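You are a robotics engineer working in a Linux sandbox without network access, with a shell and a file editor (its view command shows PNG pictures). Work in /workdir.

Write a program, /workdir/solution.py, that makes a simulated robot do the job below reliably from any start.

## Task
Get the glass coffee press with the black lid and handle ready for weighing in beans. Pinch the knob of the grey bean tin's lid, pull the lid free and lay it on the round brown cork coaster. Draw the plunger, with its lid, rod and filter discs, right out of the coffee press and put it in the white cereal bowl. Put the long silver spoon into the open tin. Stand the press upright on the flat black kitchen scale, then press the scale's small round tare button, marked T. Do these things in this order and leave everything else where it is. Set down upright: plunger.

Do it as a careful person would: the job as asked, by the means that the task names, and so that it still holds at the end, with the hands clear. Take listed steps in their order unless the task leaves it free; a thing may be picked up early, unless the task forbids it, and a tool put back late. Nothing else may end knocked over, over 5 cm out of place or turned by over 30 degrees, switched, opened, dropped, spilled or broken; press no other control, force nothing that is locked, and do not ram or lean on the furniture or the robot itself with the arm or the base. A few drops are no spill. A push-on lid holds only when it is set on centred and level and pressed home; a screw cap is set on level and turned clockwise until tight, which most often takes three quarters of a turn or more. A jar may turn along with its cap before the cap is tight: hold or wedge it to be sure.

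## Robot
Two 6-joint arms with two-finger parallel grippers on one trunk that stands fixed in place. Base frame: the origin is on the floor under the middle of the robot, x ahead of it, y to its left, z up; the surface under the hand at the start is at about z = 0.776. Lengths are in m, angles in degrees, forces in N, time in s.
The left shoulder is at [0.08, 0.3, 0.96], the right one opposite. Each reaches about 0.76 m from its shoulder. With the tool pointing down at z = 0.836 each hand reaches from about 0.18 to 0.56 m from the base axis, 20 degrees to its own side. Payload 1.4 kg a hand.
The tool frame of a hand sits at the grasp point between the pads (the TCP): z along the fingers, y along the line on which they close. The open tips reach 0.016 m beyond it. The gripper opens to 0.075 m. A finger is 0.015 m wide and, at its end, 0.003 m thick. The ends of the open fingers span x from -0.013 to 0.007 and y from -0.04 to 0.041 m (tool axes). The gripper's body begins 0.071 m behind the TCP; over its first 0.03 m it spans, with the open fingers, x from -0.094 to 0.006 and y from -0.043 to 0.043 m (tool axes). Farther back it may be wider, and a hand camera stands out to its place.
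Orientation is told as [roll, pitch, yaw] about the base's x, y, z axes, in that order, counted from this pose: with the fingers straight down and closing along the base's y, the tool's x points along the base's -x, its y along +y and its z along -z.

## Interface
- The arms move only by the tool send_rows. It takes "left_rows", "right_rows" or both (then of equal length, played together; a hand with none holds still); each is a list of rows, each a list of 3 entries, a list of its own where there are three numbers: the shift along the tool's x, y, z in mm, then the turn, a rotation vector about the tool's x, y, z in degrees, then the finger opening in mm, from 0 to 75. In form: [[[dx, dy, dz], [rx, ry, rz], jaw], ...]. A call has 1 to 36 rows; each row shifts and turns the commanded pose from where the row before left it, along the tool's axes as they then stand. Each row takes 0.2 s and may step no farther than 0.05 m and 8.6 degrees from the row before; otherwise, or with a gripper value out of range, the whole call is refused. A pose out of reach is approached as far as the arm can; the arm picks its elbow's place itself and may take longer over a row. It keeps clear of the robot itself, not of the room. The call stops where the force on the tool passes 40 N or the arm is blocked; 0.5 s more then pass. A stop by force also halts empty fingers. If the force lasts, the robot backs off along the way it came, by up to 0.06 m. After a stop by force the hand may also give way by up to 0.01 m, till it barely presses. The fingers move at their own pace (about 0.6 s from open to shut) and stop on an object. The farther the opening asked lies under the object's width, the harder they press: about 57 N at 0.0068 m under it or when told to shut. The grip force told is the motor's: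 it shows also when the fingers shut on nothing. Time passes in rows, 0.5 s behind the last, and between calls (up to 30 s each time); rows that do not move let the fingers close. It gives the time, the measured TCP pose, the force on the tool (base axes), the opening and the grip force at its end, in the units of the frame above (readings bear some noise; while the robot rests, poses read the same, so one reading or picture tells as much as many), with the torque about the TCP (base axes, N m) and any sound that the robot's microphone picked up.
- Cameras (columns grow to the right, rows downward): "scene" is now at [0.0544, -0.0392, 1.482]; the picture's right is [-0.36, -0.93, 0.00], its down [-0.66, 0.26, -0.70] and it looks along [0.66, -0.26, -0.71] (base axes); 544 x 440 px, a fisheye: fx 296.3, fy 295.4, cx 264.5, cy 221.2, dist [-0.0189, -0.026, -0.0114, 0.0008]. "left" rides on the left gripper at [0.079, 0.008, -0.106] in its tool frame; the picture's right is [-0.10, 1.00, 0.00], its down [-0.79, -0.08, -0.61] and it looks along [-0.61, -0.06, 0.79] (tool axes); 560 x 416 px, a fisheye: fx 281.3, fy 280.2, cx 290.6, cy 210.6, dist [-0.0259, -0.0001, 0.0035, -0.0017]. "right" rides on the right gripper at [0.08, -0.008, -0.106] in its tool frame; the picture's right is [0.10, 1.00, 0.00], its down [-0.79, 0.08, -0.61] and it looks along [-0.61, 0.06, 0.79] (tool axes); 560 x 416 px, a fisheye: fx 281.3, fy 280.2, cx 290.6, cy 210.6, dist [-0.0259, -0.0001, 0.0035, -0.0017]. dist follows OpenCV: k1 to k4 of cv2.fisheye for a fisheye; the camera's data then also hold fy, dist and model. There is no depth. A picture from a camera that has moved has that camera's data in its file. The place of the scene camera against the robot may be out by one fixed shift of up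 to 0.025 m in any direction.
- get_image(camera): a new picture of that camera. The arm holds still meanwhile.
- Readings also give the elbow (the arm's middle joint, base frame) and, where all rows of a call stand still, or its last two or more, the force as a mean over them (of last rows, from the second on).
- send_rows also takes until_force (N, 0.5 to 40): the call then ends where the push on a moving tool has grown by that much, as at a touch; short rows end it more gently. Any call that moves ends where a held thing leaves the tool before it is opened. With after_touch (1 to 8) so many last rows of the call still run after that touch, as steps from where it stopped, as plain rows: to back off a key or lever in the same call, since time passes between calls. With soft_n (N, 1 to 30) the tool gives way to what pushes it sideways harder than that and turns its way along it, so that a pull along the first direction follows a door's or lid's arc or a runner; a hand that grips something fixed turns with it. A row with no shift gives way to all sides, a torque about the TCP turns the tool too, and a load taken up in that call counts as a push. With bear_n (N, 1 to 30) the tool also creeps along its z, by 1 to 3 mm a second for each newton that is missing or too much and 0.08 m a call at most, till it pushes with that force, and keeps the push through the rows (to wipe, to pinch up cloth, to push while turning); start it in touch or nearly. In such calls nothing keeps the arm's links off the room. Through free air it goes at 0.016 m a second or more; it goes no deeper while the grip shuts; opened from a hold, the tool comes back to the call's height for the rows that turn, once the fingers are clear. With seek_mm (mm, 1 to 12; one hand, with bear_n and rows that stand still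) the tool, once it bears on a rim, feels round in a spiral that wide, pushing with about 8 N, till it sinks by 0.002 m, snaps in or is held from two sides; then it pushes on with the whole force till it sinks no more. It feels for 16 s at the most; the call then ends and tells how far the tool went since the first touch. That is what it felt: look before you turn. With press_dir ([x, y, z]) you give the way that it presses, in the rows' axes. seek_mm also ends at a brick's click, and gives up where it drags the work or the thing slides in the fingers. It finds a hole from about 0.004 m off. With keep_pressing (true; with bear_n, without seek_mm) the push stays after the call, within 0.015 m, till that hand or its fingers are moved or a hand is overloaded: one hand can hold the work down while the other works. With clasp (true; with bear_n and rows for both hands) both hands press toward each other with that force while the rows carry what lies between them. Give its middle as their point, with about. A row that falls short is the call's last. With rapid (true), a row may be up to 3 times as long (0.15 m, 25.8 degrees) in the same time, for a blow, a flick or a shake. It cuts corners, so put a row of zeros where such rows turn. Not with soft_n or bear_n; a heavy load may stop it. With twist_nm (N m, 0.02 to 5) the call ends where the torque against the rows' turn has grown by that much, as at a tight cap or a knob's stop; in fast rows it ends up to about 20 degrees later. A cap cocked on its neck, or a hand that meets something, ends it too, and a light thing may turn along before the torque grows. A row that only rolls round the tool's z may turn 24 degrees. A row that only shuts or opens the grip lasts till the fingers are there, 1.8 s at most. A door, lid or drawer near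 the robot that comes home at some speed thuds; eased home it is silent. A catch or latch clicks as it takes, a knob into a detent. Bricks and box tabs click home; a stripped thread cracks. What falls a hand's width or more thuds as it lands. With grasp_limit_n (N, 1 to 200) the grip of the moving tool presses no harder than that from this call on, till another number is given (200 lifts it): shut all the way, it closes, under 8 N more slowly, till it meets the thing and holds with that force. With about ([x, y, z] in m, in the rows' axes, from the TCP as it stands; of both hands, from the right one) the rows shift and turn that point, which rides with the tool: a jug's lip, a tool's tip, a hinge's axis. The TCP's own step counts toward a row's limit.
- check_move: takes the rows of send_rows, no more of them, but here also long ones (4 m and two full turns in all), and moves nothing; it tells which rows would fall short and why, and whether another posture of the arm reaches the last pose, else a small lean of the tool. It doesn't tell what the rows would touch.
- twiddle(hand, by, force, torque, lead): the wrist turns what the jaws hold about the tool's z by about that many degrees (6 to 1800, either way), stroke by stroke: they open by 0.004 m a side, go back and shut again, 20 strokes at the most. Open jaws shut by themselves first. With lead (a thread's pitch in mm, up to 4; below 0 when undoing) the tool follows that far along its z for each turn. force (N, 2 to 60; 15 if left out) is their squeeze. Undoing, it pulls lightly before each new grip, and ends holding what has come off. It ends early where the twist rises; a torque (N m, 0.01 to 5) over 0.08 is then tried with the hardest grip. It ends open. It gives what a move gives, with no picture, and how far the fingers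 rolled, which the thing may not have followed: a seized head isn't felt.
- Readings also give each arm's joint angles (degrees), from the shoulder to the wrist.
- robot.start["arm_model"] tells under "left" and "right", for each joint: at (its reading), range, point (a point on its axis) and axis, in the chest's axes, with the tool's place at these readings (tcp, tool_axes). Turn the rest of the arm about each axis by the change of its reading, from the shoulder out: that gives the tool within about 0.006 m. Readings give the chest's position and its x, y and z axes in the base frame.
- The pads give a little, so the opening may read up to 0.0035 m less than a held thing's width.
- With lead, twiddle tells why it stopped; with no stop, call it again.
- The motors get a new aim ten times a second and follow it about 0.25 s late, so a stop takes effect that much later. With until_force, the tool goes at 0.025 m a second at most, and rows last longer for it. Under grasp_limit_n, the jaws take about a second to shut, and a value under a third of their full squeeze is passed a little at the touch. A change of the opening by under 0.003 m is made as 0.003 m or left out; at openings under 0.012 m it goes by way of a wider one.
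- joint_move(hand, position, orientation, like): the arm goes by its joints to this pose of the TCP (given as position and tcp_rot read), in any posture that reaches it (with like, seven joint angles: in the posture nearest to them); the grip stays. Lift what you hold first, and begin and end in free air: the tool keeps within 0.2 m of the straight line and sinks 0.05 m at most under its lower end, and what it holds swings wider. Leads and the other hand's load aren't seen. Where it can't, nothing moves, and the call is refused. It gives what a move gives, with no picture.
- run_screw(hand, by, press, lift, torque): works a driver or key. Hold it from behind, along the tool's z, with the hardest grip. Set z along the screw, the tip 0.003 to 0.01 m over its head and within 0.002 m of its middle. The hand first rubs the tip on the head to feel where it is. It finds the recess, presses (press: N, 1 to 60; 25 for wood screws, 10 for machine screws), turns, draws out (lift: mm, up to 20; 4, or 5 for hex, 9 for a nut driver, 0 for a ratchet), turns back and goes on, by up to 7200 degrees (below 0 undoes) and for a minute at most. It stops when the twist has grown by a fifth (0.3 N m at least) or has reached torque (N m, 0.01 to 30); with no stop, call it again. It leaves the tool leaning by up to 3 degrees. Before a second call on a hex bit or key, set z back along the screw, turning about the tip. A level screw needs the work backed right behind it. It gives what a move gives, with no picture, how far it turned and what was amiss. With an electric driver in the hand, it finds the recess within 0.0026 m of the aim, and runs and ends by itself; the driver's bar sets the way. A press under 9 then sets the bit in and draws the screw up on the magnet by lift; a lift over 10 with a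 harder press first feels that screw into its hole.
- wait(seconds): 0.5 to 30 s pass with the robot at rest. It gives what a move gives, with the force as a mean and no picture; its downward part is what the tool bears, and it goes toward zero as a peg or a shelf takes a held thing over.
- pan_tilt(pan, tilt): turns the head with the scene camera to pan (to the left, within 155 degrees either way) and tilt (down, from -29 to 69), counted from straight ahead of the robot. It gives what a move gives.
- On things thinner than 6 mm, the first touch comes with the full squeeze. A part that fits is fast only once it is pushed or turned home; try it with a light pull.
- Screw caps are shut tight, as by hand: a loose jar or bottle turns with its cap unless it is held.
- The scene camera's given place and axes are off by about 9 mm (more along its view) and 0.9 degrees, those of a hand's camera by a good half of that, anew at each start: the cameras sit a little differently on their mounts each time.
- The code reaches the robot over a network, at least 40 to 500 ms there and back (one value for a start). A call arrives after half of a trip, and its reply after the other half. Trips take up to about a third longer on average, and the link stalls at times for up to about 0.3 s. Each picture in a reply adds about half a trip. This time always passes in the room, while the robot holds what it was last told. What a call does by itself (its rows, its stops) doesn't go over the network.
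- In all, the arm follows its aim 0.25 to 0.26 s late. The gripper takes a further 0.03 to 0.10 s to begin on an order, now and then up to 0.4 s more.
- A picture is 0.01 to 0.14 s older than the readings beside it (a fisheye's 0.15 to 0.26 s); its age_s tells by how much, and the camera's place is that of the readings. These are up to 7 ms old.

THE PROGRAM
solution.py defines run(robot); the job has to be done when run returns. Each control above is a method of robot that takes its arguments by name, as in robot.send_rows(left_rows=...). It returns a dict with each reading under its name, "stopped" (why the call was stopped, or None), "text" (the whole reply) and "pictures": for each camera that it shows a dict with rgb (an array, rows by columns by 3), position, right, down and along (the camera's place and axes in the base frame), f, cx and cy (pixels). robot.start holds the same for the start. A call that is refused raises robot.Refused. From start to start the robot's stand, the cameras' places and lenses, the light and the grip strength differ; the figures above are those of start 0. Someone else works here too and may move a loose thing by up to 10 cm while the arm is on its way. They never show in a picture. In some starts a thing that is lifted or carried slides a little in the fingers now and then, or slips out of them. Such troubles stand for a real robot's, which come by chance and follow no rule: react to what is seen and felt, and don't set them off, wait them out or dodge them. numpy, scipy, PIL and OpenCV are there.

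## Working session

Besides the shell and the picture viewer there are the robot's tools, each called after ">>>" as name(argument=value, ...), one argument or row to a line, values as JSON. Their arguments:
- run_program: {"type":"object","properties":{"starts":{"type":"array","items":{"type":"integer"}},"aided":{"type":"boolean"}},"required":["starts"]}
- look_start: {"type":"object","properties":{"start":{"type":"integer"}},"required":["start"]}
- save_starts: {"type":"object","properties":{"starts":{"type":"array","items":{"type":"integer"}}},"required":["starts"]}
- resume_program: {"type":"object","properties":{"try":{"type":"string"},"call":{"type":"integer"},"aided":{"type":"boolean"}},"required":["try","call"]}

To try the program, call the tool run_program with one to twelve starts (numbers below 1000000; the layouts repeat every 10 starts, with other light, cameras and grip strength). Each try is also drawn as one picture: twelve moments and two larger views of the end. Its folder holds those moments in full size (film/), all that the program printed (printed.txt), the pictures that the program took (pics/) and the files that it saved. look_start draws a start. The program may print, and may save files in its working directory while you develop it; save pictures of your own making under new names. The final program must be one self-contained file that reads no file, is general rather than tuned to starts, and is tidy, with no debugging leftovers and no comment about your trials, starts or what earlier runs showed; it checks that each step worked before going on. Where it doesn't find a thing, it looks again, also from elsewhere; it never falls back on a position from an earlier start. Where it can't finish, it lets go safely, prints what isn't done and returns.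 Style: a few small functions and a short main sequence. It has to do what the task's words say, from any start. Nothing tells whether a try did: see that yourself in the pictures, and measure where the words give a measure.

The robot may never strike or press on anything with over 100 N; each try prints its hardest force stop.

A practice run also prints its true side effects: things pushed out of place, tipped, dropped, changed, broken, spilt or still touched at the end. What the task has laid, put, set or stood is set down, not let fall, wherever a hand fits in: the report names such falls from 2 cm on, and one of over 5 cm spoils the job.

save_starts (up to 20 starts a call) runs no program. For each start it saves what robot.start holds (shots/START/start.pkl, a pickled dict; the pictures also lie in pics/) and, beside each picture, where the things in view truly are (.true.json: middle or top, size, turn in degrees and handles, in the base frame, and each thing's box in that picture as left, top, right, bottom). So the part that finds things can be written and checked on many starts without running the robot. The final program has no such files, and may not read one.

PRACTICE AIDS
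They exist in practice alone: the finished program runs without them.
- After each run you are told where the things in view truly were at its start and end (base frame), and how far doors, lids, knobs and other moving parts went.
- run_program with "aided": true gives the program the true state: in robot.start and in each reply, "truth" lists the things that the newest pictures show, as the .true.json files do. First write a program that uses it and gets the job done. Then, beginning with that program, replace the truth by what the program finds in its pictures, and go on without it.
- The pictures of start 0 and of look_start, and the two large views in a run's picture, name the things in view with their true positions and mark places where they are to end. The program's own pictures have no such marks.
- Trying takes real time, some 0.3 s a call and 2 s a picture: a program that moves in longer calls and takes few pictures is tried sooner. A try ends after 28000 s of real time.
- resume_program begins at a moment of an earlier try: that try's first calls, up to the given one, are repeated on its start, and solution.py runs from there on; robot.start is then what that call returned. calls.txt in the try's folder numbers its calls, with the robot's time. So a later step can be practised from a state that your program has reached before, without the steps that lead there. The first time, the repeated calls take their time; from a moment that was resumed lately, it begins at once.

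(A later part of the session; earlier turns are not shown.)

View /workdir/tmp/m0.png

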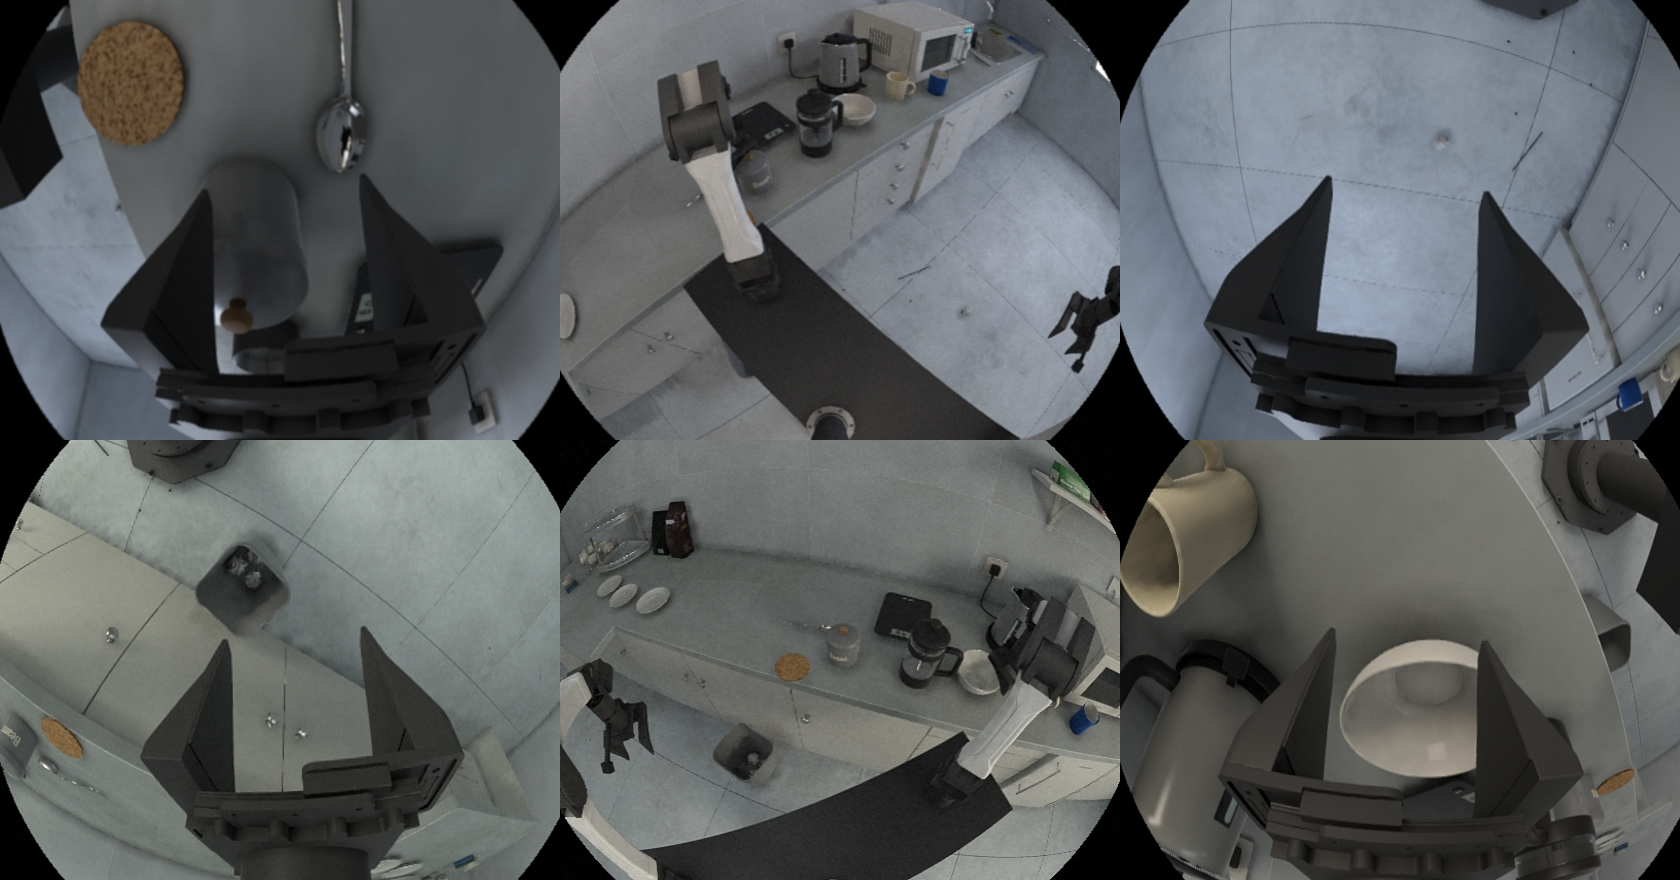

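```bash
cd /workdir; cat > dev/kin.py <<'E'
import numpy as np, pickle, time
from scipy.spatial.transform import Rotation as Rot
UP=np.array([0,0,1.]); DOWN=np.diag([-1.,1,-1])
SIDE={'left':1,'right':-1}
L1,L2,OFF,L3,L4,TX=0.264,0.2522,np.radians(13.76),0.074,0.1664,0.044
LO=np.radians([-148,-88,2,-88,2,-118]);HI=np.radians([173,118,175,88,178,118])
def rz(a): return Rot.from_rotvec([0,0,a]).as_matrix()
def ry(a): return Rot.from_rotvec([0,a,0]).as_matrix()
def rx(a): return Rot.from_rotvec([a,0,0]).as_matrix()
def fk(hand,q):
    s=SIDE[hand]
    R=rz(-s*q[0]); p=np.array([.06,.3*s,.96])+R@[.02,0,0]
    R=R@ry(q[1]); p=p+R@[0,0,L1]
    R=R@ry(q[2]); p=p+R@ry(-OFF)@[0,0,L2]
    R=R@ry(q[3]); p=p+R@[0,0,L3]
    R=R@rx(-s*(q[4]-np.pi/2))@rz(-s*q[5]); p=p+R@[TX,0,L4]
    return p,R
def ik(hand,p,R):
    s=SIDE[hand]
    w=p-R@[TX,0,L4]-[.06,.3*s,.96]
    az=np.arctan2(w[1],w[0]); A=rz(-az)@R; z=A[:,2]
    yaw=np.arcsin(np.clip(z[1],-1,1)); pitch=np.arctan2(z[0],z[2])%(2*np.pi)
    B=(ry(pitch)@rx(-yaw)).T@A; roll=np.arctan2(B[1,0],B[0,0])
    r=np.hypot(w[0],w[1])-.02-L3*np.sin(pitch); h=w[2]-L3*np.cos(pitch)
    d=np.hypot(r,h); c=(d*d-L1*L1-L2*L2)/(2*L1*L2)
    e=np.arccos(np.clip(c,-1,1)); q1=np.arctan2(r,h)-np.arctan2(L2*np.sin(e),L1+L2*np.cos(e))
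    q=np.array([-s*az,q1,e+OFF,pitch-q1-e-OFF,np.pi/2+s*yaw,-s*roll])
    return q,L1+L2-d,np.degrees(min((q-LO).min(),(HI-q).min()))
def read(r,hand):
    return np.array(r[hand+'_position']),Rot.from_euler('xyz',r[hand+'_tcp_rot'],degrees=True).as_matrix()@DOWN
def joints(r,hand): return np.radians(np.delete(r[hand+'_joint angles'],2))
def tool(az,tilt,roll=0):
    return rz(np.radians(az))@ry(-np.radians(tilt))@DOWN@rz(np.radians(roll))
class Bot:
    def __init__(s,robot):
        s.robot=robot; s.r=robot.start; s.cmd={h:read(s.r,h) for h in SIDE}; s.jaw={h:75 for h in SIDE}; s.log=[]; s.truth={}
        s.upd(s.r)
    def upd(s,r):
        if 'left_position' in r: s.r=r
        t=r.get('truth')
        if t:
            for x in (t['things'] if isinstance(t,dict) else t): s.truth[x['name']]=x
    def rows(s,h,p,R,speed=.15,w=35):
        p0,R0=s.cmd[h]; rv=Rot.from_matrix(R0.T@R).as_rotvec()
        n=int(max(1,np.ceil(np.linalg.norm(p-p0)/(speed*.2)),np.ceil(np.degrees(np.linalg.norm(rv))/(w*.2))))
        out=[]
        for i in range(n):
            Ri=R0@Rot.from_rotvec(rv*i/n).as_matrix()
            out.append([(Ri.T@(p-p0)/n*1000).tolist(),np.degrees(rv/n).tolist(),s.jaw[h]])
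        return out
    def go(s,h,p=None,R=None,jaw=None,speed=.15,w=35,hold=0,tag='',**kw):
        if jaw is not None: s.jaw[h]=jaw
        p=s.cmd[h][0] if p is None else np.array(p,float); R=s.cmd[h][1] if R is None else R
        rows=s.rows(h,p,R,speed,w)+[[[0,0,0],[0,0,0],s.jaw[h]]]*hold
        s.cmd[h]=(p,R)
        for i in range(0,len(rows),36):
            r=s.robot.send_rows(**{h+'_rows':rows[i:i+36]},**kw); s.upd(r)
            if r['stopped']: break
        s.show(h,tag)
        if r['stopped']: print('   STOP',r['stopped']); s.cmd[h]=read(r,h)
        return r
    def show(s,h,tag=''):
        r=s.r; p,R=s.cmd[h]; pm,Rm=read(r,h)
        extra={k:v for k,v in r.items() if k not in s.robot.start and k!='truth'}
        print(tag,h,'t',r['time_s'],'p',np.round(pm,4),'err',np.round((pm-p)*1000,1),np.round(Rot.from_matrix(Rm@R.T).as_rotvec(degrees=True),1),'F',r[h+'_force'],'w',r[h+'_width'],r[h+'_gripper_force'],'dq',np.round(np.degrees(joints(r,h)-ik(h,p,R)[0]),1),extra or '')
    def pic(s,cam,tag=''):
        r=s.robot.get_image(camera=cam); s.upd(r)
        s.log.append(dict(cam=cam,tag=tag,pic=r['pictures'][cam],r={k:v for k,v in s.r.items() if k!='pictures'},truth=dict(s.truth),now=r.get('truth'),cmd=dict(s.cmd)))
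        return r
    def save(s): pickle.dump(s.log,open('log.pkl','wb'))
E
cat > dev/t0.py <<'E'
import sys; sys.path.insert(0,'dev')
from kin import *
for st in (0,12,27):
    d=pickle.load(open(f'shots/{st}/start.pkl','rb'))
    for h in SIDE:
        p,R=fk(h,joints(d,h)); pm,Rm=read(d,h)
        print(st,h,np.round((p-pm)*1000,1),np.round(Rot.from_matrix(R.T@Rm).as_rotvec(degrees=True),2),np.round(np.degrees(ik(h,pm,Rm)[0]),1),d[h+'_joint angles'],d[h+'_tcp_rot'])
E
python3 dev/t0.py
cat > dev/e1.py <<'E'
def run(robot):
    b=Bot(robot)
    print(type(robot.start['truth']), str(robot.start['truth'])[:300])
    t=time.time()
    r=b.go('left',b.cmd['left'][0]+[0,0,.15]); print(time.time()-t, r.keys(), r['text'], r['pictures'].keys())
    b.go('left',hold=3); b.go('left',hold=3)
    b.go('right',b.cmd['right'][0]+[0,0,.15])
    b.go('left',[.25,.55,1.05],tool(50,20)); b.go('right',[.25,-.55,1.05],tool(-50,20))
    r=robot.pan_tilt(pan=0,tilt=55); print(r.keys(),r['pictures'].keys())
    r=b.pic('scene'); print(r.keys(),r['text'])
    T=b.truth
    k=np.array(T['lid']['handles'][0])
    for az,tl,d in ((-25,0,.1),(-25,0,.04),(-25,30,.05),(-25,60,.06),(-25,75,.06)):
        R=tool(az,tl); b.go('left',k-R[:,2]*d+[0,0,.02],R,tag='lid'); b.pic('left','lid')
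    b.go('left',[.4,.3,1.0],tool(0,20))
    k=np.array(T['spoon']['handles'][0])
    for az,tl,d in ((0,20,.15),(-90,0,.15),(-90,0,.06),(0,30,.06)):
        R=tool(az,tl); b.go('left',k-R[:,2]*d,R,tag='spoon'); b.pic('left','spoon')
    b.go('left',[.4,.3,1.0],tool(0,20))
    for j in (50,25,0,75):
        b.go('left',jaw=j,hold=3); b.pic('left','jaw')
    b.go('left',[.25,.55,1.05],tool(50,20))
    k=np.array(T['plunger']['handles'][0])
    b.go('right',[.35,-.3,1.1],tool(0,30))
    for az,tl,d in ((30,20,.1),(30,45,.08),(30,70,.08),(30,90,.08),(30,90,.0)):
        R=tool(az,tl); b.go('right',k-R[:,2]*d+[0,0,.01],R,tag='pl'); b.pic('right','pl')
    b.pic('scene')
    b.go('right',k-R[:,2]*.1+[0,0,.05])
    b.save()
E
cat dev/kin.py dev/e1.py > solution.py
```

```text
0 left [ 0.3 -0.  -0.2] [ 0. -0. -0.] [-0.  26.6 93.4 59.9 90.4 -0.3] [0.0, 26.7, 0.0, 93.3, 59.9, 90.4, -0.3] [0.4, -0.1, -0.3]
0 right [ 0.4 -0.1  0.2] [ 0.   0.1 -0. ] [ 0.3 26.8 93.4 60.  90.3 -0.2] [0.3, 26.8, 0.0, 93.4, 60.0, 90.3, -0.2] [-0.3, 0.3, 0.5]
12 left [0.  0.2 0.2] [0.12 0.03 0.  ] [-62.   22.9  96.9  60.1  90.3 -61.9] [-62.0, 22.8, 0.0, 97.0, 60.0, 90.3, -61.9] [0.2, 0.2, 0.1]
12 right [-0.5  0.1 -0.4] [ 0.  -0.1  0. ] [ 0.2 26.8 93.3 60.  90.4 -0.3] [0.2, 26.8, 0.0, 93.4, 60.0, 90.4, -0.3] [-0.4, 0.1, 0.5]
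27 left [0.2 0.  0.5] [0.  0.1 0. ] [ 0.2 26.7 93.3 59.8 90.4 -0.3] [0.2, 26.6, 0.0, 93.3, 59.8, 90.4, -0.3] [0.4, -0.2, -0.5]
27 right [-0.3 -0.1 -0. ] [ 0.01  0.02 -0.09] [-62.   23.2  97.2  58.2  89.7 -61.8] [-62.1, 23.2, 0.0, 97.2, 58.2, 89.7, -61.8] [-1.1, -0.9, -0.2]
```

>>> run_program(
  starts=[0],
  aided=true,
)

```text
start 0: the program ran to its end; ended at 69 s after 50 calls; force stops 0; side effects: none; picture: runs/004_start0/film.png
truly, at the start (base frame, m): bean tin middle [0.44, 0.135, 0.821], turned -94.0 degrees; plunger middle [0.424, -0.085, 0.899], turned -94.0 degrees; cereal bowl middle [0.441, -0.267, 0.81], turned -94.0 degrees; spoon middle [0.529, 0.259, 0.784], turned -94.0 degrees; coffee press middle [0.422, -0.112, 0.862], turned -94.0 degrees; kitchen scale pan top [0.667, -0.032, 0.794], turned -94.0 degrees; kitchen scale tare button middle [0.559, -0.079, 0.795], slid to -0.0 (shut 0.0, open 0.002); coaster middle [0.363, 0.26, 0.779], turned -94.0 degrees; lid middle [0.44, 0.135, 0.874], turned -94.0 degrees; mug middle [0.424, -0.516, 0.823], turned -154.0 degrees; top cutlery unit drawer middle [0.5, -0.415, 0.656], slid to 0.0 (shut 0.0, open 0.437); kettle middle [0.635, -0.443, 0.889], turned -114.0 degrees; kettle base middle [0.648, -0.415, 0.787], turned -114.0 degrees; kettle lid middle [0.647, -0.418, 0.99], turned to -0.0 degrees (shut 0.0, open 82.0); kitchen scale middle [0.649, -0.031, 0.785], turned -94.0 degrees; second cutlery unit drawer middle [0.5, -0.415, 0.527], slid to 0.0 (shut 0.0, open 0.437)
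truly, at the end (base frame, m): bean tin middle [0.44, 0.135, 0.821], turned -94.0 degrees; plunger middle [0.424, -0.085, 0.899], turned -94.0 degrees; cereal bowl middle [0.441, -0.267, 0.81], turned -94.0 degrees; spoon middle [0.529, 0.259, 0.784], turned -94.0 degrees; coffee press middle [0.422, -0.112, 0.862], turned -94.0 degrees; kitchen scale pan top [0.667, -0.032, 0.794], turned -94.0 degrees; kitchen scale tare button middle [0.559, -0.079, 0.795], slid to -0.0 (shut 0.0, open 0.002); lid middle [0.44, 0.135, 0.874], turned -94.0 degrees; kitchen scale middle [0.649, -0.031, 0.785], turned -94.0 degrees; kettle switch middle [0.537, -0.426, 0.814], turned to 0.0 degrees (shut 0.0, open 14.0); coaster middle [0.363, 0.26, 0.779], turned -94.0 degrees; kettle lid middle [0.647, -0.418, 0.99], turned to -0.0 degrees (shut 0.0, open 82.0); mug middle [0.424, -0.516, 0.823], turned -154.0 degrees
truly, parts that move: kitchen scale tare button slides from 0 (shut) to 2 (open) mm: -0 at the start, -0 to -0 on the way, -0 at the end; top cutlery unit drawer slides from 0 (shut) to 437 (open) mm: 0 at the start, 0 to 0 on the way, 0 at the end; kettle lid turns from 0 (shut) to 82 (open) degrees: -0 at the start, -0 to -0 on the way, -0 at the end; second cutlery unit drawer slides from 0 (shut) to 437 (open) mm: 0 at the start, 0 to 0 on the way, 0 at the end; microwave door turns from 0 (shut) to 100 (open) degrees: 0 at the start, 0 to 0 on the way, 0 at the end; kettle switch turns from 0 (shut) to 14 (open) degrees: 0 at the start, 0 to 0 on the way, 0 at the end
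e': [-0.88, -0.76, -1.92], 'right_mean force': [-1.49, 3.07, -2.43], "left joints allow a turn about the tool's z of": [120.0, -120.0]}
 left t 48.6 p [0.3673 0.3259 0.9721] err [-32.7  25.9 -27.9] [ 0.4 -1.4  5.9] F [-0.1, -0.5, -1.3] w 0.0 44.1 dq [-4.6 -8.2 15.1 -8.3  0.8  1.1] {'left_mean force': [-0.86, -0.77, -1.99], 'right_mean force': [-1.42, 3.06, -2.22], "left joints allow a turn about the tool's z of": [120.0, -120.0]}
 left t 51.0 p [0.3673 0.3259 0.9721] err [-32.7  25.9 -27.9] [ 0.4 -1.4  5.9] F [-0.4, -0.4, -1.5] w 0.075 0.2 dq [-4.6 -8.2 15.1 -8.3  0.8  1.1] {'left_mean force': [-0.7, -0.77, -1.99], 'right_mean force': [-1.63, 2.97, -2.44], "left joints allow a turn about the tool's z of": [120.0, -120.0]}
 left t 54.2 p [0.1922 0.5586 1.0222] err [-57.8   8.6 -27.8] [ 0.4 -2.1  5.9] F [-1.6, -4.2, -4.2] w 0.075 0.0 dq [-11.4  -7.7  14.3  -7.8  -3.4  -4.7] {"left joints allow a turn about the tool's z of": [110.0, -130.0]}
 right t 57.0 p [ 0.3463 -0.299   1.0741] err [ -3.7   1.  -25.9] [-0.   0.2  0.3] F [-3.2, -1.0, -4.7] w 0.075 0.1 dq [ 0.1 -2.8  8.6 -5.6 -0.1 -0.2] {"right joints allow a turn about the tool's z of": [120.0, -120.0]}
pl right t 59.2 p [ 0.3922 -0.1016  1.0723] err [ -2.2   0.5 -23.7] [ 0.1 -0.7 -0.3] F [-8.4, -3.9, -7.1] w 0.075 0.2 dq [ 0.4 -5.7 14.9 -9.8  0.5  0.5] {"right joints allow a turn about the tool's z of": [120.0, -120.0]}
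pl right t 61.2 p [ 0.3733 -0.1114  1.0332] err [ -1.7   1.9 -25.4] [-0.1  0.3 -0.1] F [3.6, 1.6, 3.0] w 0.075 0.0 dq [ 0.5 -0.5  6.  -5.2  0.4  0.5] {"right joints allow a turn about the tool's z of": [120.0, -120.0]}
pl right t 63.2 p [ 0.3585 -0.1206  1.0043] err [ -0.4   2.  -25.1] [ 0.2  0.2 -0.1] F [4.3, 1.3, 2.7] w 0.075 0.1 dq [ 0.4  1.5  5.  -6.4  0.3  0.5] {"right joints allow a turn about the tool's z of": [120.0, -120.0]}
pl right t 64.9 p [ 0.354  -0.1239  0.9791] err [ -0.7   1.1 -22.9] [ 0.2 -0.2 -0.1] F [0.8, -0.7, 3.6] w 0.075 0.0 dq [  0.5   8.3   3.7 -12.3   0.6   0.1] {"right joints allow a turn about the tool's z of": [80.0, -80.0]}
pl right t 66.7 p [ 0.4191 -0.0852  0.9728] err [ -4.9  -0.2 -29.2] [-0.3  0.6 -0.1] F [-5.2, -2.0, 1.6] w 0.075 0.0 dq [ 0.7  6.   3.3 -8.4  0.8  0.1] {"right joints allow a turn about the tool's z of": [110.0, -110.0]}
 right t 69.1 p [ 0.3367 -0.1313  1.0215] err [ -0.7   3.7 -20.5] [ 0.7 -1.   0.1] F [2.4, 1.0, 2.2] w 0.075 0.0 dq [  1.1   4.2   5.  -10.4   1.    0.1] {"right joints allow a turn about the tool's z of": [90.0, -100.0]}
```

```bash
cd /workdir; ls runs/004_start0 runs/004_start0/pics | head -40; cut -c1-330 runs/004_start0/printed.txt | sed 's/{"left joints allow.*//' | head -70; head -c 1500 runs/004_start0/calls.txt
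```

```text
runs/004_start0:
calls.txt
film
film.png
log.pkl
pics
printed.txt
solution.py

runs/004_start0/pics:
000_left.json
000_left.png
000_right.json
000_right.png
000_scene.json
000_scene.png
010_scene.json
010_scene.png
012_left.json
012_left.png
015_left.json
015_left.png
017_left.json
017_left.png
019_left.json
019_left.png
022_left.json
022_left.png
025_left.json
025_left.png
028_left.json
028_left.png
030_left.json
030_left.png
033_left.json
033_left.png
036_left.json
036_left.png
039_left.json
039_left.png
<class 'list'> [{'name': 'bean tin', 'centre': [0.44, 0.135, 0.821], 'size': [0.091, 0.091, 0.09], 'yaw': -94.0, 'tilt': 0, 'foot_top_z': [0.776, 0.866]}, {'name': 'plunger', 'centre': [0.424, -0.085, 0.899], 'size': [0.098, 0.098, 0.202], 'yaw': -94.0, 'tilt': 0, 'foot_top_z': [0.798, 1.0], 'handles': [[0.424, -0
 left t 1.7 p [0.3951 0.3021 1.0079] err [ -1.8   0.7 -27.1] [ 0.1  0.4 -0. ] F [-1.7, -0.9, -2.2] w 0.075 0.0 dq [-0.1 -2.2  9.6 -7.1  0.1 -0.1] {'left hand out of reach, approached as far as the arm can': 'row 5 (row 5: joint 4 at its end (1 is at the shoulder); short by 0.024 m and 0.0 degrees)', "left joints allow a turn abo
1.085111141204834 dict_keys(['stopped', 'text', 'time_s', 'left_position', 'left_tcp_rot', 'left_force', 'left_torque', 'left_width', 'left_gripper_force', 'left_joint angles', 'left_elbow', 'left hand out of reach, approached as far as the arm can', 'right_position', 'right_tcp_rot', 'right_force', 'right_torque', 'right_width'
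left_position: [0.3951, 0.3021, 1.0079]
left_tcp_rot: [0.5, 0.3, -0.3]
left_force: [-1.7, -0.9, -2.2]
left_torque: [-0.01, -0.05, 0.03]
left_width: 0.075
left_gripper_force: 0.0
left_joint angles: [-0.1, 25.3, 0.0, 67.1, 87.8, 90.5, -0.4]
left_elbow: [0.1932, 0.2999, 1.1989]
left hand out of reach, approached as far as the arm can: row 5 (row 5: joint 4 at its end (1 is at the shoulder); short by 0.024 m and 0.0 degrees)
right_position: [0.3957, -0.299, 0.8838]
right_tcp_rot: [-0.3, 0.3, 0.6]
right_force: [0.4, -0.1, 0.1]
right_torque: [0.01, 0.0, 0.0]
right_width: 0.075
right_gripper_force: 0.1
right_joint angles: [0.4, 26.8, 0.0, 93.4, 60.0, 90.3, -0.2]
right_elbow: [0.1989, -0.2991, 1.1959]
left joints allow a turn about the tool's z of: [120.0, -120.0]
chest position: [0.0001, -0.0, 0.9598]
chest axes: [[1.0, 0.0, 0.0], [0.0, 1.0, 0.0], [0.0, 0.0, 1.0]]
head pan, tilt: [-21.3, 45.2] dict_keys([])
 left t 3.2 p [0.3952 0.3021 1.008 ] err [ -1.7   0.7 -27. ] [ 0.   0.4 -0. ] F [-3.4, -1.3, -1.5] w 0.075 0.0 dq [-0.1 -2.2  9.6 -7.1  0.1 -0.1] {'left_mean force': [-2.85, -0.17, -2.08], 'right_mean force': [0.13, -0.05, 0.06], "left joints allow a turn about the tool's z of": [120.0, -120.0]}
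 left t 4.8 p [0.3952 0.3021 1.008 ] err [ -1.7   0.7 -27. ] [ 0.   0.4 -0. ] F [-2.5, -0.5, -1.7] w 0.075 0.2 dq [-0.1 -2.2  9.6 -7.1  0.1 -0.1] {'left_mean force': [-2.68, -0.47, -2.28], 'right_mean force': [0.05, -0.23, 0.07], "left joints allow a turn about the tool's z of": [120.0, -120.0]}
 right t 6.8 p [ 0.3951 -0.2989  1.0088] err [ -0.6   0.3 -25. ] [ 0.  -0.3  0.1] F [2.6, -0.4, 0.1] w 0.075 0.0 dq [ 0.1 -2.3  9.4 -7.3 -0.  -0. ] {'right hand out of reach, approached as far as the arm can': 'row 6 (row 6: joint 4 at its end (1 is at the shoulder); short by 0.026 m and 0.0 degrees)', "right joints allow a turn
 left t 9.5 p [0.2489 0.5502 1.0228] err [ -1.1   0.2 -27.2] [-0.2  0.3  0.1] F [-0.2, -2.5, -0.4] w 0.075 0.0 dq [-0.1 -1.2  7.5 -6.1  0.1  0. ] 
 right t 12.3 p [ 0.2457 -0.5468  1.0235] err [ -4.3   3.2 -26.5] [ 0.2  0.3 -0. ] F [-0.1, 2.2, -0.9] w 0.075 0.1 dq [-0.2 -2.2  8.3 -5.9 -0.  -0.3] {"right joints allow a turn about the tool's z of": [130.0, -120.0]}
dict_keys(['stopped', 'text', 'time_s', 'left_position', 'left_tcp_rot', 'left_force', 'left_torque', 'left_width', 'left_gripper_force', 'left_joint angles', 'left_elbow', 'right_position', 'right_tcp_rot', 'right_force', 'right_torque', 'right_width', 'right_gripper_force', 'right_joint angles', 'right_elbow', 'chest position'
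dict_keys(['stopped', 'text', 'taken', 'truth', 'pictures']) taken
lid left t 18.0 p [0.4235 0.1696 0.9898] err [-16.5  34.6 -21.2] [ 0.2 -2.8  6.2] F [-7.6, 3.7, -4.4] w 0.075 0.1 dq [ -3.5 -20.6  40.9 -22.9   1.3   2.7] {'left hand out of reach, approached as far as the arm can': 'row 15 (row 15: joint 4 at its end (1 is at the shoulder); short by 0.008 m and 1.0 degrees)', "left joints allow
lid left t 19.6 p [0.4255 0.1695 0.9288] err [-14.5  34.5 -22.2] [ 0.5 -1.9  6. ] F [5.2, -1.5, 2.1] w 0.075 0.1 dq [ -3.5 -10.8  23.1 -13.9   1.2   2.4] 
lid left t 21.8 p [0.404  0.1767 0.9306] err [-13.3  31.1 -23.7] [ 0.3 -1.6  6. ] F [6.1, -0.8, 1.5] w 0.075 0.1 dq [-3.  -5.1 11.7 -7.9  2.2  2.2] 
lid left t 24.0 p [0.3788 0.1857 0.9167] err [-14.1  28.7 -24.3] [ 0.3 -1.7  5.8] F [5.4, -1.8, 0.5] w 0.075 0.0 dq [-1.9 -2.8  9.5 -8.2  3.9  1.1] 
lid left t 25.8 p [0.3734 0.1872 0.9035] err [-14.1  27.7 -23. ] [ 0.2 -2.   6. ] F [1.0, 1.4, 3.3] w 0.075 0.0 dq [ -1.1   4.5   8.6 -15.    4.9   0.3] 
 left t 28.7 p [0.366  0.3254 0.976 ] err [-34.   25.4 -24. ] [ 0.  -2.2  5.5] F [-6.4, -1.4, -3.3] w 0.075 0.1 dq [-4.8 -9.3 15.4 -8.4  0.1  0.6] 
spoon left t 30.3 p [0.4478 0.3221 0.9062] err [-30.9  37.1 -18.8] [ 0.1 -1.7  5.7] F [-7.0, 0.0, -1.2] w 0.075 0.1 dq [-5.2 -7.2 14.6 -9.1  0.3  0.4] 
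spoon left t 34.3 p [0.5017 0.3268 0.9188] err [-28.3  41.8 -15.2] [-0.2 -2.5  6.1] F [5.1, 0.3, 2.4] w 0.075 0.0 dq [ -5.  -13.1  26.3 -15.7   0.1   1.1] 
spoon left t 36.0 p [0.5076 0.3261 0.8318] err [-22.4  41.1 -12.2] [-0.1 -3.   5.9] F [0.5, 0.3, 1.6] w 0.075 0.0 dq [ -4.9  -7.8  16.9 -12.2   0.1   0.9] 
spoon left t 40.0 p [0.4738 0.3222 0.8116] err [-26.2  37.2 -24.4] [-0.1 -1.3  5.2] F [0.8, -0.1, -0.6] w 0.075 0.1 dq [-5.  -2.2 10.8 -9.9  0.   0.2] 
 left t 42.5 p [0.3679 0.3261 0.971 ] err [-32.1  26.1 -29. ] [ 0.3 -1.3  5.9] F [-0.1, -1.7, -2.1] w 0.075 0.1 dq [-4.6 -8.  15.1 -8.4  0.8  1.1] 
 left t 44.3 p [0.3677 0.326  0.9721] err [-32.3  26.  -27.9] [ 0.4 -1.6  5.9] F [1.0, -0.6, -1.1] w 0.05 0.1 dq [-4.6 -8.2 15.1 -8.4  0.8  1.1] {'left_mean force': [1.6, -0.61, -0.56], 'right_mean force': [-1.71, 3.11, -2.51], "left joints allow a turn about the tool's z of": [120.0, -120.0]}
 left t 46.5 p [0.3674 0.3259 0.9721] err [-32.6  25.9 -27.9] [ 0.4 -1.5  5.9] F [0.1, -0.6, -1.8] w 0.025 0.0 dq [-4.6 -8.2 15.1 -8.3  0.8  1.1] {'left_mean force': [-0.88, -0.76, -1.92], 'right_mean force': [-1.49, 3.07, -2.43], "left joints allow a turn about the tool's z of": [120.0, -120.0]}
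 left t 48.6 p [0.3673 0.3259 0.9721] err [-32.7  25.9 -27.9] [ 0.4 -1.4  5.9] F [-0.1, -0.5, -1.3] w 0.0 44.1 dq [-4.6 -8.2 15.1 -8.3  0.8  1.1] {'left_mean force': [-0.86, -0.77, -1.99], 'right_mean force': [-1.42, 3.06, -2.22], "left joints allow a turn about the tool's z of": [120.0, -120.0]}
 left t 51.0 p [0.3673 0.3259 0.9721] err [-32.7  25.9 -27.9] [ 0.4 -1.4  5.9] F [-0.4, -0.4, -1.5] w 0.075 0.2 dq [-4.6 -8.2 15.1 -8.3  0.8  1.1] {'left_mean force': [-0.7, -0.77, -1.99], 'right_mean force': [-1.63, 2.97, -2.44], "left joints allow a turn about the tool's z of": [120.0, -120.0]}
 left t 54.2 p [0.1922 0.5586 1.0222] err [-57.8   8.6 -27.8] [ 0.4 -2.1  5.9] F [-1.6, -4.2, -4.2] w 0.075 0.0 dq [-11.4  -7.7  14.3  -7.8  -3.4  -4.7] 
 right t 57.0 p [ 0.3463 -0.299   1.0741] err [ -3.7   1.  -25.9] [-0.   0.2  0.3] F [-3.2, -1.0, -4.7] w 0.075 0.1 dq [ 0.1 -2.8  8.6 -5.6 -0.1 -0.2] {"right joints allow a turn about the tool's z of": [120.0, -120.0]}
pl right t 59.2 p [ 0.3922 -0.1016  1.0723] err [ -2.2   0.5 -23.7] [ 0.1 -0.7 -0.3] F [-8.4, -3.9, -7.1] w 0.075 0.2 dq [ 0.4 -5.7 14.9 -9.8  0.5  0.5] {"right joints allow a turn about the tool's z of": [120.0, -120.0]}
pl right t 61.2 p [ 0.3733 -0.1114  1.0332] err [ -1.7   1.9 -25.4] [-0.1  0.3 -0.1] F [3.6, 1.6, 3.0] w 0.075 0.0 dq [ 0.5 -0.5  6.  -5.2  0.4  0.5] {"right joints allow a turn about the tool's z of": [120.0, -120.0]}
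pl right t 63.2 p [ 0.3585 -0.1206  1.0043] err [ -0.4   2.  -25.1] [ 0.2  0.2 -0.1] F [4.3, 1.3, 2.7] w 0.075 0.1 dq [ 0.4  1.5  5.  -6.4  0.3  0.5] {"right joints allow a turn about the tool's z of": [120.0, -120.0]}
pl right t 64.9 p [ 0.354  -0.1239  0.9791] err [ -0.7   1.1 -22.9] [ 0.2 -0.2 -0.1] F [0.8, -0.7, 3.6] w 0.075 0.0 dq [  0.5   8.3   3.7 -12.3   0.6   0.1] {"right joints allow a turn about the tool's z of": [80.0, -80.0]}
pl right t 66.7 p [ 0.4191 -0.0852  0.9728] err [ -4.9  -0.2 -29.2] [-0.3  0.6 -0.1] F [-5.2, -2.0, 1.6] w 0.075 0.0 dq [ 0.7  6.   3.3 -8.4  0.8  0.1] {"right joints allow a turn about the tool's z of": [110.0, -110.0]}
 right t 69.1 p [ 0.3367 -0.1313  1.0215] err [ -0.7   3.7 -20.5] [ 0.7 -1.   0.1] F [2.4, 1.0, 2.2] w 0.075 0.0 dq [  1.1   4.2   5.  -10.4   1.    0.1] {"right joints allow a turn about the tool's z of": [90.0, -100.0]}
1 1.7 s send_rows
2 3.2 s send_rows
3 4.8 s send_rows
4 6.8 s send_rows
5 9.5 s send_rows
6 12.3 s send_rows
7 13.8 s pan_tilt
8 14.1 s get_image
9 18.0 s send_rows
10 18.2 s get_image
11 19.6 s send_rows
12 19.9 s get_image
13 21.8 s send_rows
14 22.1 s get_image
15 24.0 s send_rows
16 24.3 s get_image
17 25.8 s send_rows
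18 26.1 s get_image
19 28.7 s send_rows
20 30.3 s send_rows
21 30.6 s get_image
22 34.3 s send_rows
23 34.5 s get_image
24 36.0 s send_rows
25 36.3 s get_image
26 40.0 s send_rows
27 40.2 s get_image
28 42.5 s send_rows
29 44.3 s send_rows
30 44.5 s get_image
31 46.5 s send_rows
32 46.7 s get_image
33 48.6 s send_rows
34 48.9 s get_image
35 51.0 s send_rows
36 51.2 s get_image
37 54.2 s send_rows
38 57.0 s send_rows
39 59.2 s send_rows
40 59.5 s get_image
41 61.2 s send_rows
42 61.5 s get_image
43 63.2 s send_rows
44 63.4 s get_image
45 64.9 s send_rows
46 65.2 s get_image
47 66.7 s send_rows
48 67.0 s get_image
49 67.4 s get_image
50 69.1 s send_rows
```

```bash
cd /workdir; cat > dev/mont.py <<'E'
import sys,cv2,numpy as np,pickle
def mont(ims,cols=3,sc=1.0,gain=1.5,out='tmp/m.png',labels=None):
    h=max(i.shape[0] for i in ims); w=max(i.shape[1] for i in ims)
    rows=(len(ims)+cols-1)//cols
    M=np.zeros((rows*h,cols*w,3),np.uint8)
    for k,i in enumerate(ims):
        i=np.clip(255*(i/255.)**(1/gain),0,255).astype(np.uint8).copy()
        if labels: cv2.putText(i,str(labels[k]),(4,14),0,.5,(0,255,255),1)
        M[k//cols*h:k//cols*h+i.shape[0],k%cols*w:k%cols*w+i.shape[1]]=i
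    cv2.imwrite(out,cv2.resize(M,None,fx=sc,fy=sc,interpolation=cv2.INTER_CUBIC if sc>1 else cv2.INTER_AREA))
if __name__=='__main__':
    L=pickle.load(open(sys.argv[1]+'/log.pkl','rb'))
    idx=[int(i) for i in sys.argv[2].split(',')] if sys.argv[2]!='all' else range(len(L))
    mont([L[i]['pic']['rgb'][...,::-1] for i in idx],int(sys.argv[3]),float(sys.argv[4]),labels=[f"{i} {L[i]['tag']}" for i in idx])
E
python3 dev/mont.py runs/004_start0 0,2,3,4,5,8,9,12,14,15,16,17 3 1.0
```

```text
(no output)
```

View /workdir/tmp/m.png

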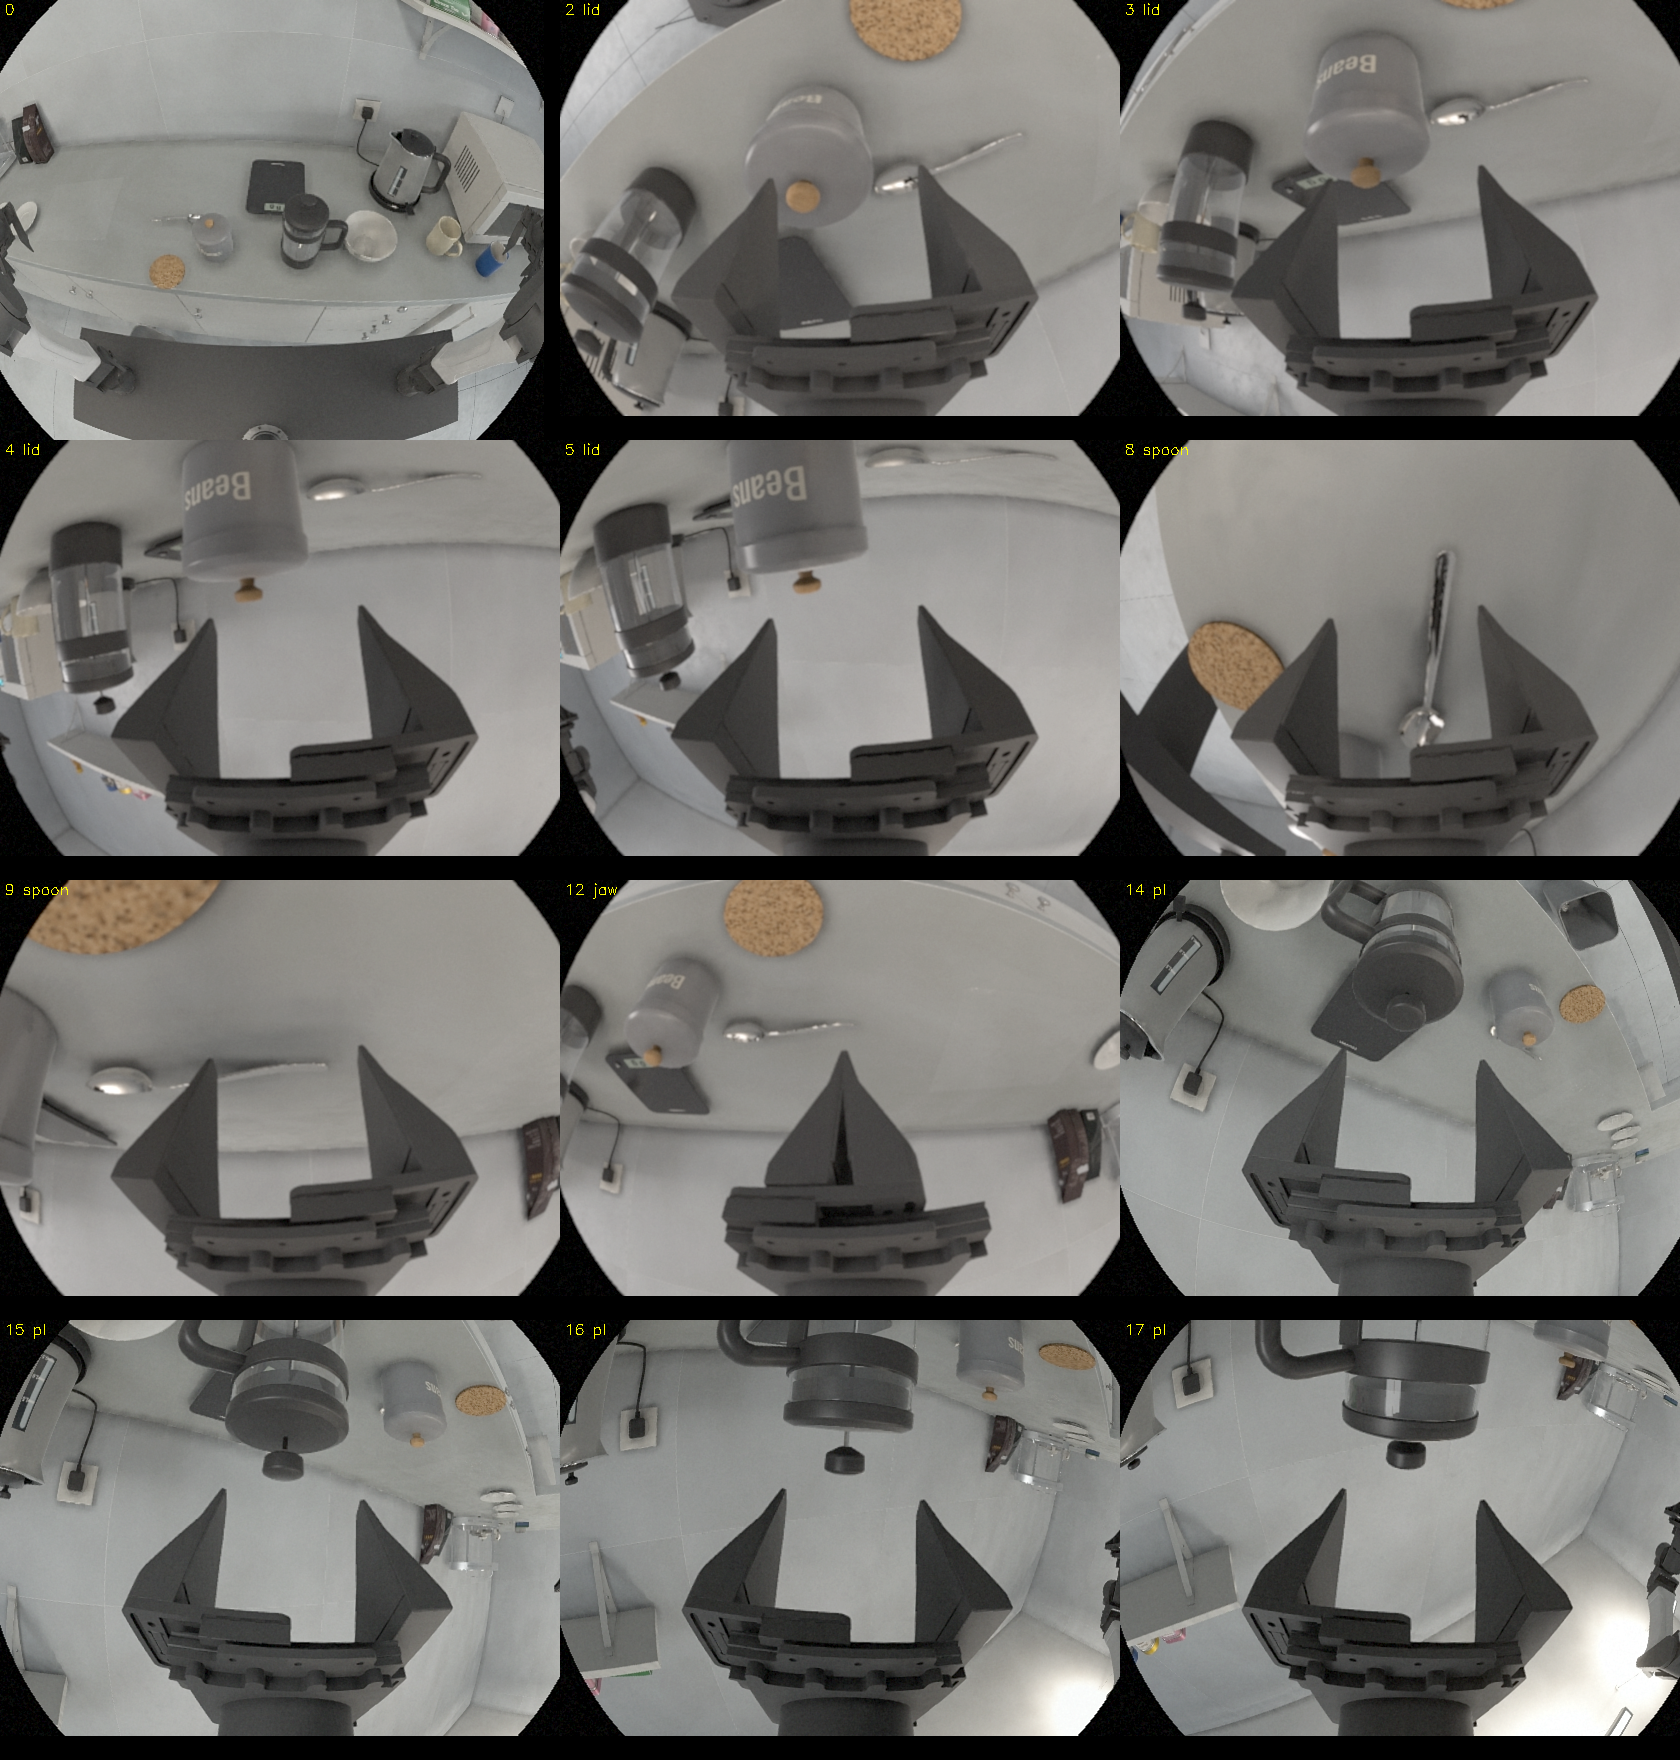

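```bash
cd /workdir; python3 - <<'E'
s=open('dev/kin.py').read()
s=s[:s.index('class Bot')]
s+='''
def ok(h,p,R,m=3,d=.004):
    q,sl,mg=ik(h,p,R); return sl>d and mg>m
class Bot:
    def __init__(s,robot):
        s.robot=robot; s.r=robot.start; s.jaw={h:round(robot.start[h+'_width']*1000) if robot.start[h+'_gripper_force']<3 else 0 for h in SIDE}; s.log=[]; s.truth={}
        s.upd(s.r)
    def upd(s,r):
        if 'left_position' in r: s.r=r
        for x in r.get('truth') or []: s.truth[x['name']]=x
    def pose(s,h): return read(s.r,h)
    def play(s,h,poses,hold=0,tag='',**kw):
        rows=[[(R0.T@(p1-p0)*1000).tolist(),Rot.from_matrix(R0.T@R1).as_rotvec(degrees=True).tolist(),s.jaw[h]] for (p0,R0),(p1,R1) in zip(poses,poses[1:])]+[[[0,0,0],[0,0,0],s.jaw[h]]]*hold
        for i in range(0,len(rows),36):
            r=s.robot.send_rows(**{h+'_rows':rows[i:i+36]},**kw); s.upd(r)
            if r['stopped']: break
        s.show(h,poses[-1],tag)
        return r
    def go(s,h,p=None,R=None,jaw=None,speed=.12,w=35,**kw):
        if jaw is not None: s.jaw[h]=jaw
        p0,R0=s.pose(h)
        p=p0 if p is None else np.array(p,float); R=R0 if R is None else R
        rv=Rot.from_matrix(R0.T@R).as_rotvec()
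        n=int(max(1,np.ceil(np.linalg.norm(p-p0)/(speed*.2)),np.ceil(np.degrees(np.linalg.norm(rv))/(w*.2))))
        return s.play(h,[(p0+(p-p0)*t,R0@Rot.from_rotvec(rv*t).as_matrix()) for t in np.linspace(0,1,n+1)],**kw)
    def by(s,h,d,**kw): return s.go(h,s.pose(h)[0]+d,**kw)
    def jgo(s,h,p,R,jaw=None,**kw):
        if jaw is not None: s.jaw[h]=jaw
        q0=ik(h,*s.pose(h))[0]; q1=ik(h,np.array(p,float),R)[0]
        P=[fk(h,q0+(q1-q0)*t) for t in np.linspace(0,1,21)]
        n=int(np.ceil(20*max(max(np.linalg.norm(a[0]-b[0])/.035,Rot.from_matrix(a[1].T@b[1]).magnitude()/np.radians(8)) for a,b in zip(P,P[1:]))))
        return s.play(h,[fk(h,q0+(q1-q0)*t) for t in np.linspace(0,1,n+1)],**kw)
    def show(s,h,t,tag=''):
        r=s.r; p,R=t; pm,Rm=read(r,h)
        extra={k:v for k,v in r.items() if k not in ('truth','text','pictures','stopped','time_s','chest position','chest axes','head pan, tilt') and not k.startswith(('left_','right_')) and 'allow a turn' not in k}
        print(tag,h[0],r['time_s'],np.round(pm,4),'err',np.round((pm-p)*1000,1),np.round(Rot.from_matrix(Rm@R.T).as_rotvec(degrees=True),1),'F',r[h+'_force'],'w',r[h+'_width'],r[h+'_gripper_force'],extra or '',r['stopped'] or '')
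    def pic(s,cam,tag=''):
        r=s.robot.get_image(camera=cam); s.upd(r)
        s.log.append(dict(cam=cam,tag=tag,pic=r['pictures'][cam],r={k:v for k,v in s.r.items() if k!='pictures'},truth=dict(s.truth),now=r.get('truth')))
        return r
    def tr(s,*names):
        for n in names:
            t=s.truth[n]; print('      T',n,{k:v for k,v in t.items() if k not in('name','size','moves','axis','shut_open')})
    def still(s,h,n=2): 
        r=s.robot.wait(seconds=.5); s.upd(r)
    def save(s): pickle.dump(s.log,open('log.pkl','wb'))
CAMP={'left':np.array([.079,.008,-.106]),'right':np.array([.08,-.008,-.106])}
def view(h,target,az,tilt,roll,dist,up=15):
    R=tool(az,tilt,roll); a=np.radians(37.7-up); d=np.array([-np.sin(a),0,np.cos(a)])
    return np.array(target)-R@(CAMP[h]+d*dist),R
def azim(h,p): return np.degrees(np.arctan2(p[1]-.3*SIDE[h],p[0]-.06))
'''
open('dev/kin.py','w').write(s)
E
cat > dev/e2.py <<'E'
def run(robot):
    b=Bot(robot)
    for h in SIDE: b.go(h,b.pose(h)[0]+[0,0,.15],tool(0,15))
    b.jgo('left',[.25,.55,1.05],tool(50,20)); b.jgo('right',[.25,-.55,1.05],tool(-50,20))
    robot.pan_tilt(pan=0,tilt=55); b.pic('scene')
    T=dict(b.truth)
    pl=np.array(T['plunger']['centre']); tin=np.array(T['lid']['centre']); bowl=np.array(T['cereal bowl']['centre']); sc=np.array(T['kitchen scale']['centre']); sp=np.array(T['spoon']['centre'])
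    z0=T['bean tin']['foot_top_z'][0]
    def look(h,t,tilt,roll,dist,tag,daz=0):
        p,R=view(h,t,azim(h,t)+daz,tilt,roll,dist)
        if not ok(h,p,R): print('skip',tag,tilt,roll,dist); return
        b.jgo(h,p,R,tag=tag); b.still(h); b.pic(h,tag)
    h='right'
    look(h,bowl,15,0,.3,'bowl'); look(h,bowl,0,0,.22,'bowl'); look(h,bowl,0,-80,.25,'bowl'); look(h,bowl,15,-80,.33,'bowl')
    look(h,bowl,30,0,.35,'bowl')
    look(h,pl+[0,0,.02],60,0,.26,'press'); look(h,pl+[0,0,.02],90,0,.24,'press'); look(h,pl+[0,0,.07],70,0,.22,'press')
    look(h,pl+[0,0,.09],45,0,.2,'press'); look(h,pl+[0,0,.09],25,0,.2,'press'); look(h,pl+[0,0,.09],30,90,.22,'press');look(h,pl+[0,0,.09],30,-90,.22,'press')
    b.jgo(h,[.5,-.2,1.08],tool(10,40))
    b.jgo(h,sc+[-.06,-.09,.22],tool(20,35));b.still(h); b.pic(h,'scale')
    b.jgo(h,sc+[-.02,-.07,.08],tool(20,35));b.still(h); b.pic(h,'scale')
    b.jgo(h,sc+[-.06,-.09,.22],tool(20,35))
    b.jgo(h,[.35,-.3,1.08],tool(0,30))
    b.jgo('right',[.25,-.55,1.05],tool(-50,20))
    h='left'
    look(h,tin,20,0,.3,'tin'); look(h,tin,0,0,.2,'tin'); look(h,tin,0,90,.2,'tin'); look(h,tin,0,-90,.2,'tin'); look(h,tin,30,0,.2,'tin'); look(h,tin,60,0,.22,'tin'); look(h,tin,20,0,.3,'tin')
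    look(h,sp,20,0,.3,'spoon'); look(h,sp,0,0,.22,'spoon'); look(h,sp,0,90,.24,'spoon'); look(h,sp,0,-90,.24,'spoon')
    b.save()
E
cat dev/kin.py dev/e2.py > solution.py
```

```text
(no output)
```

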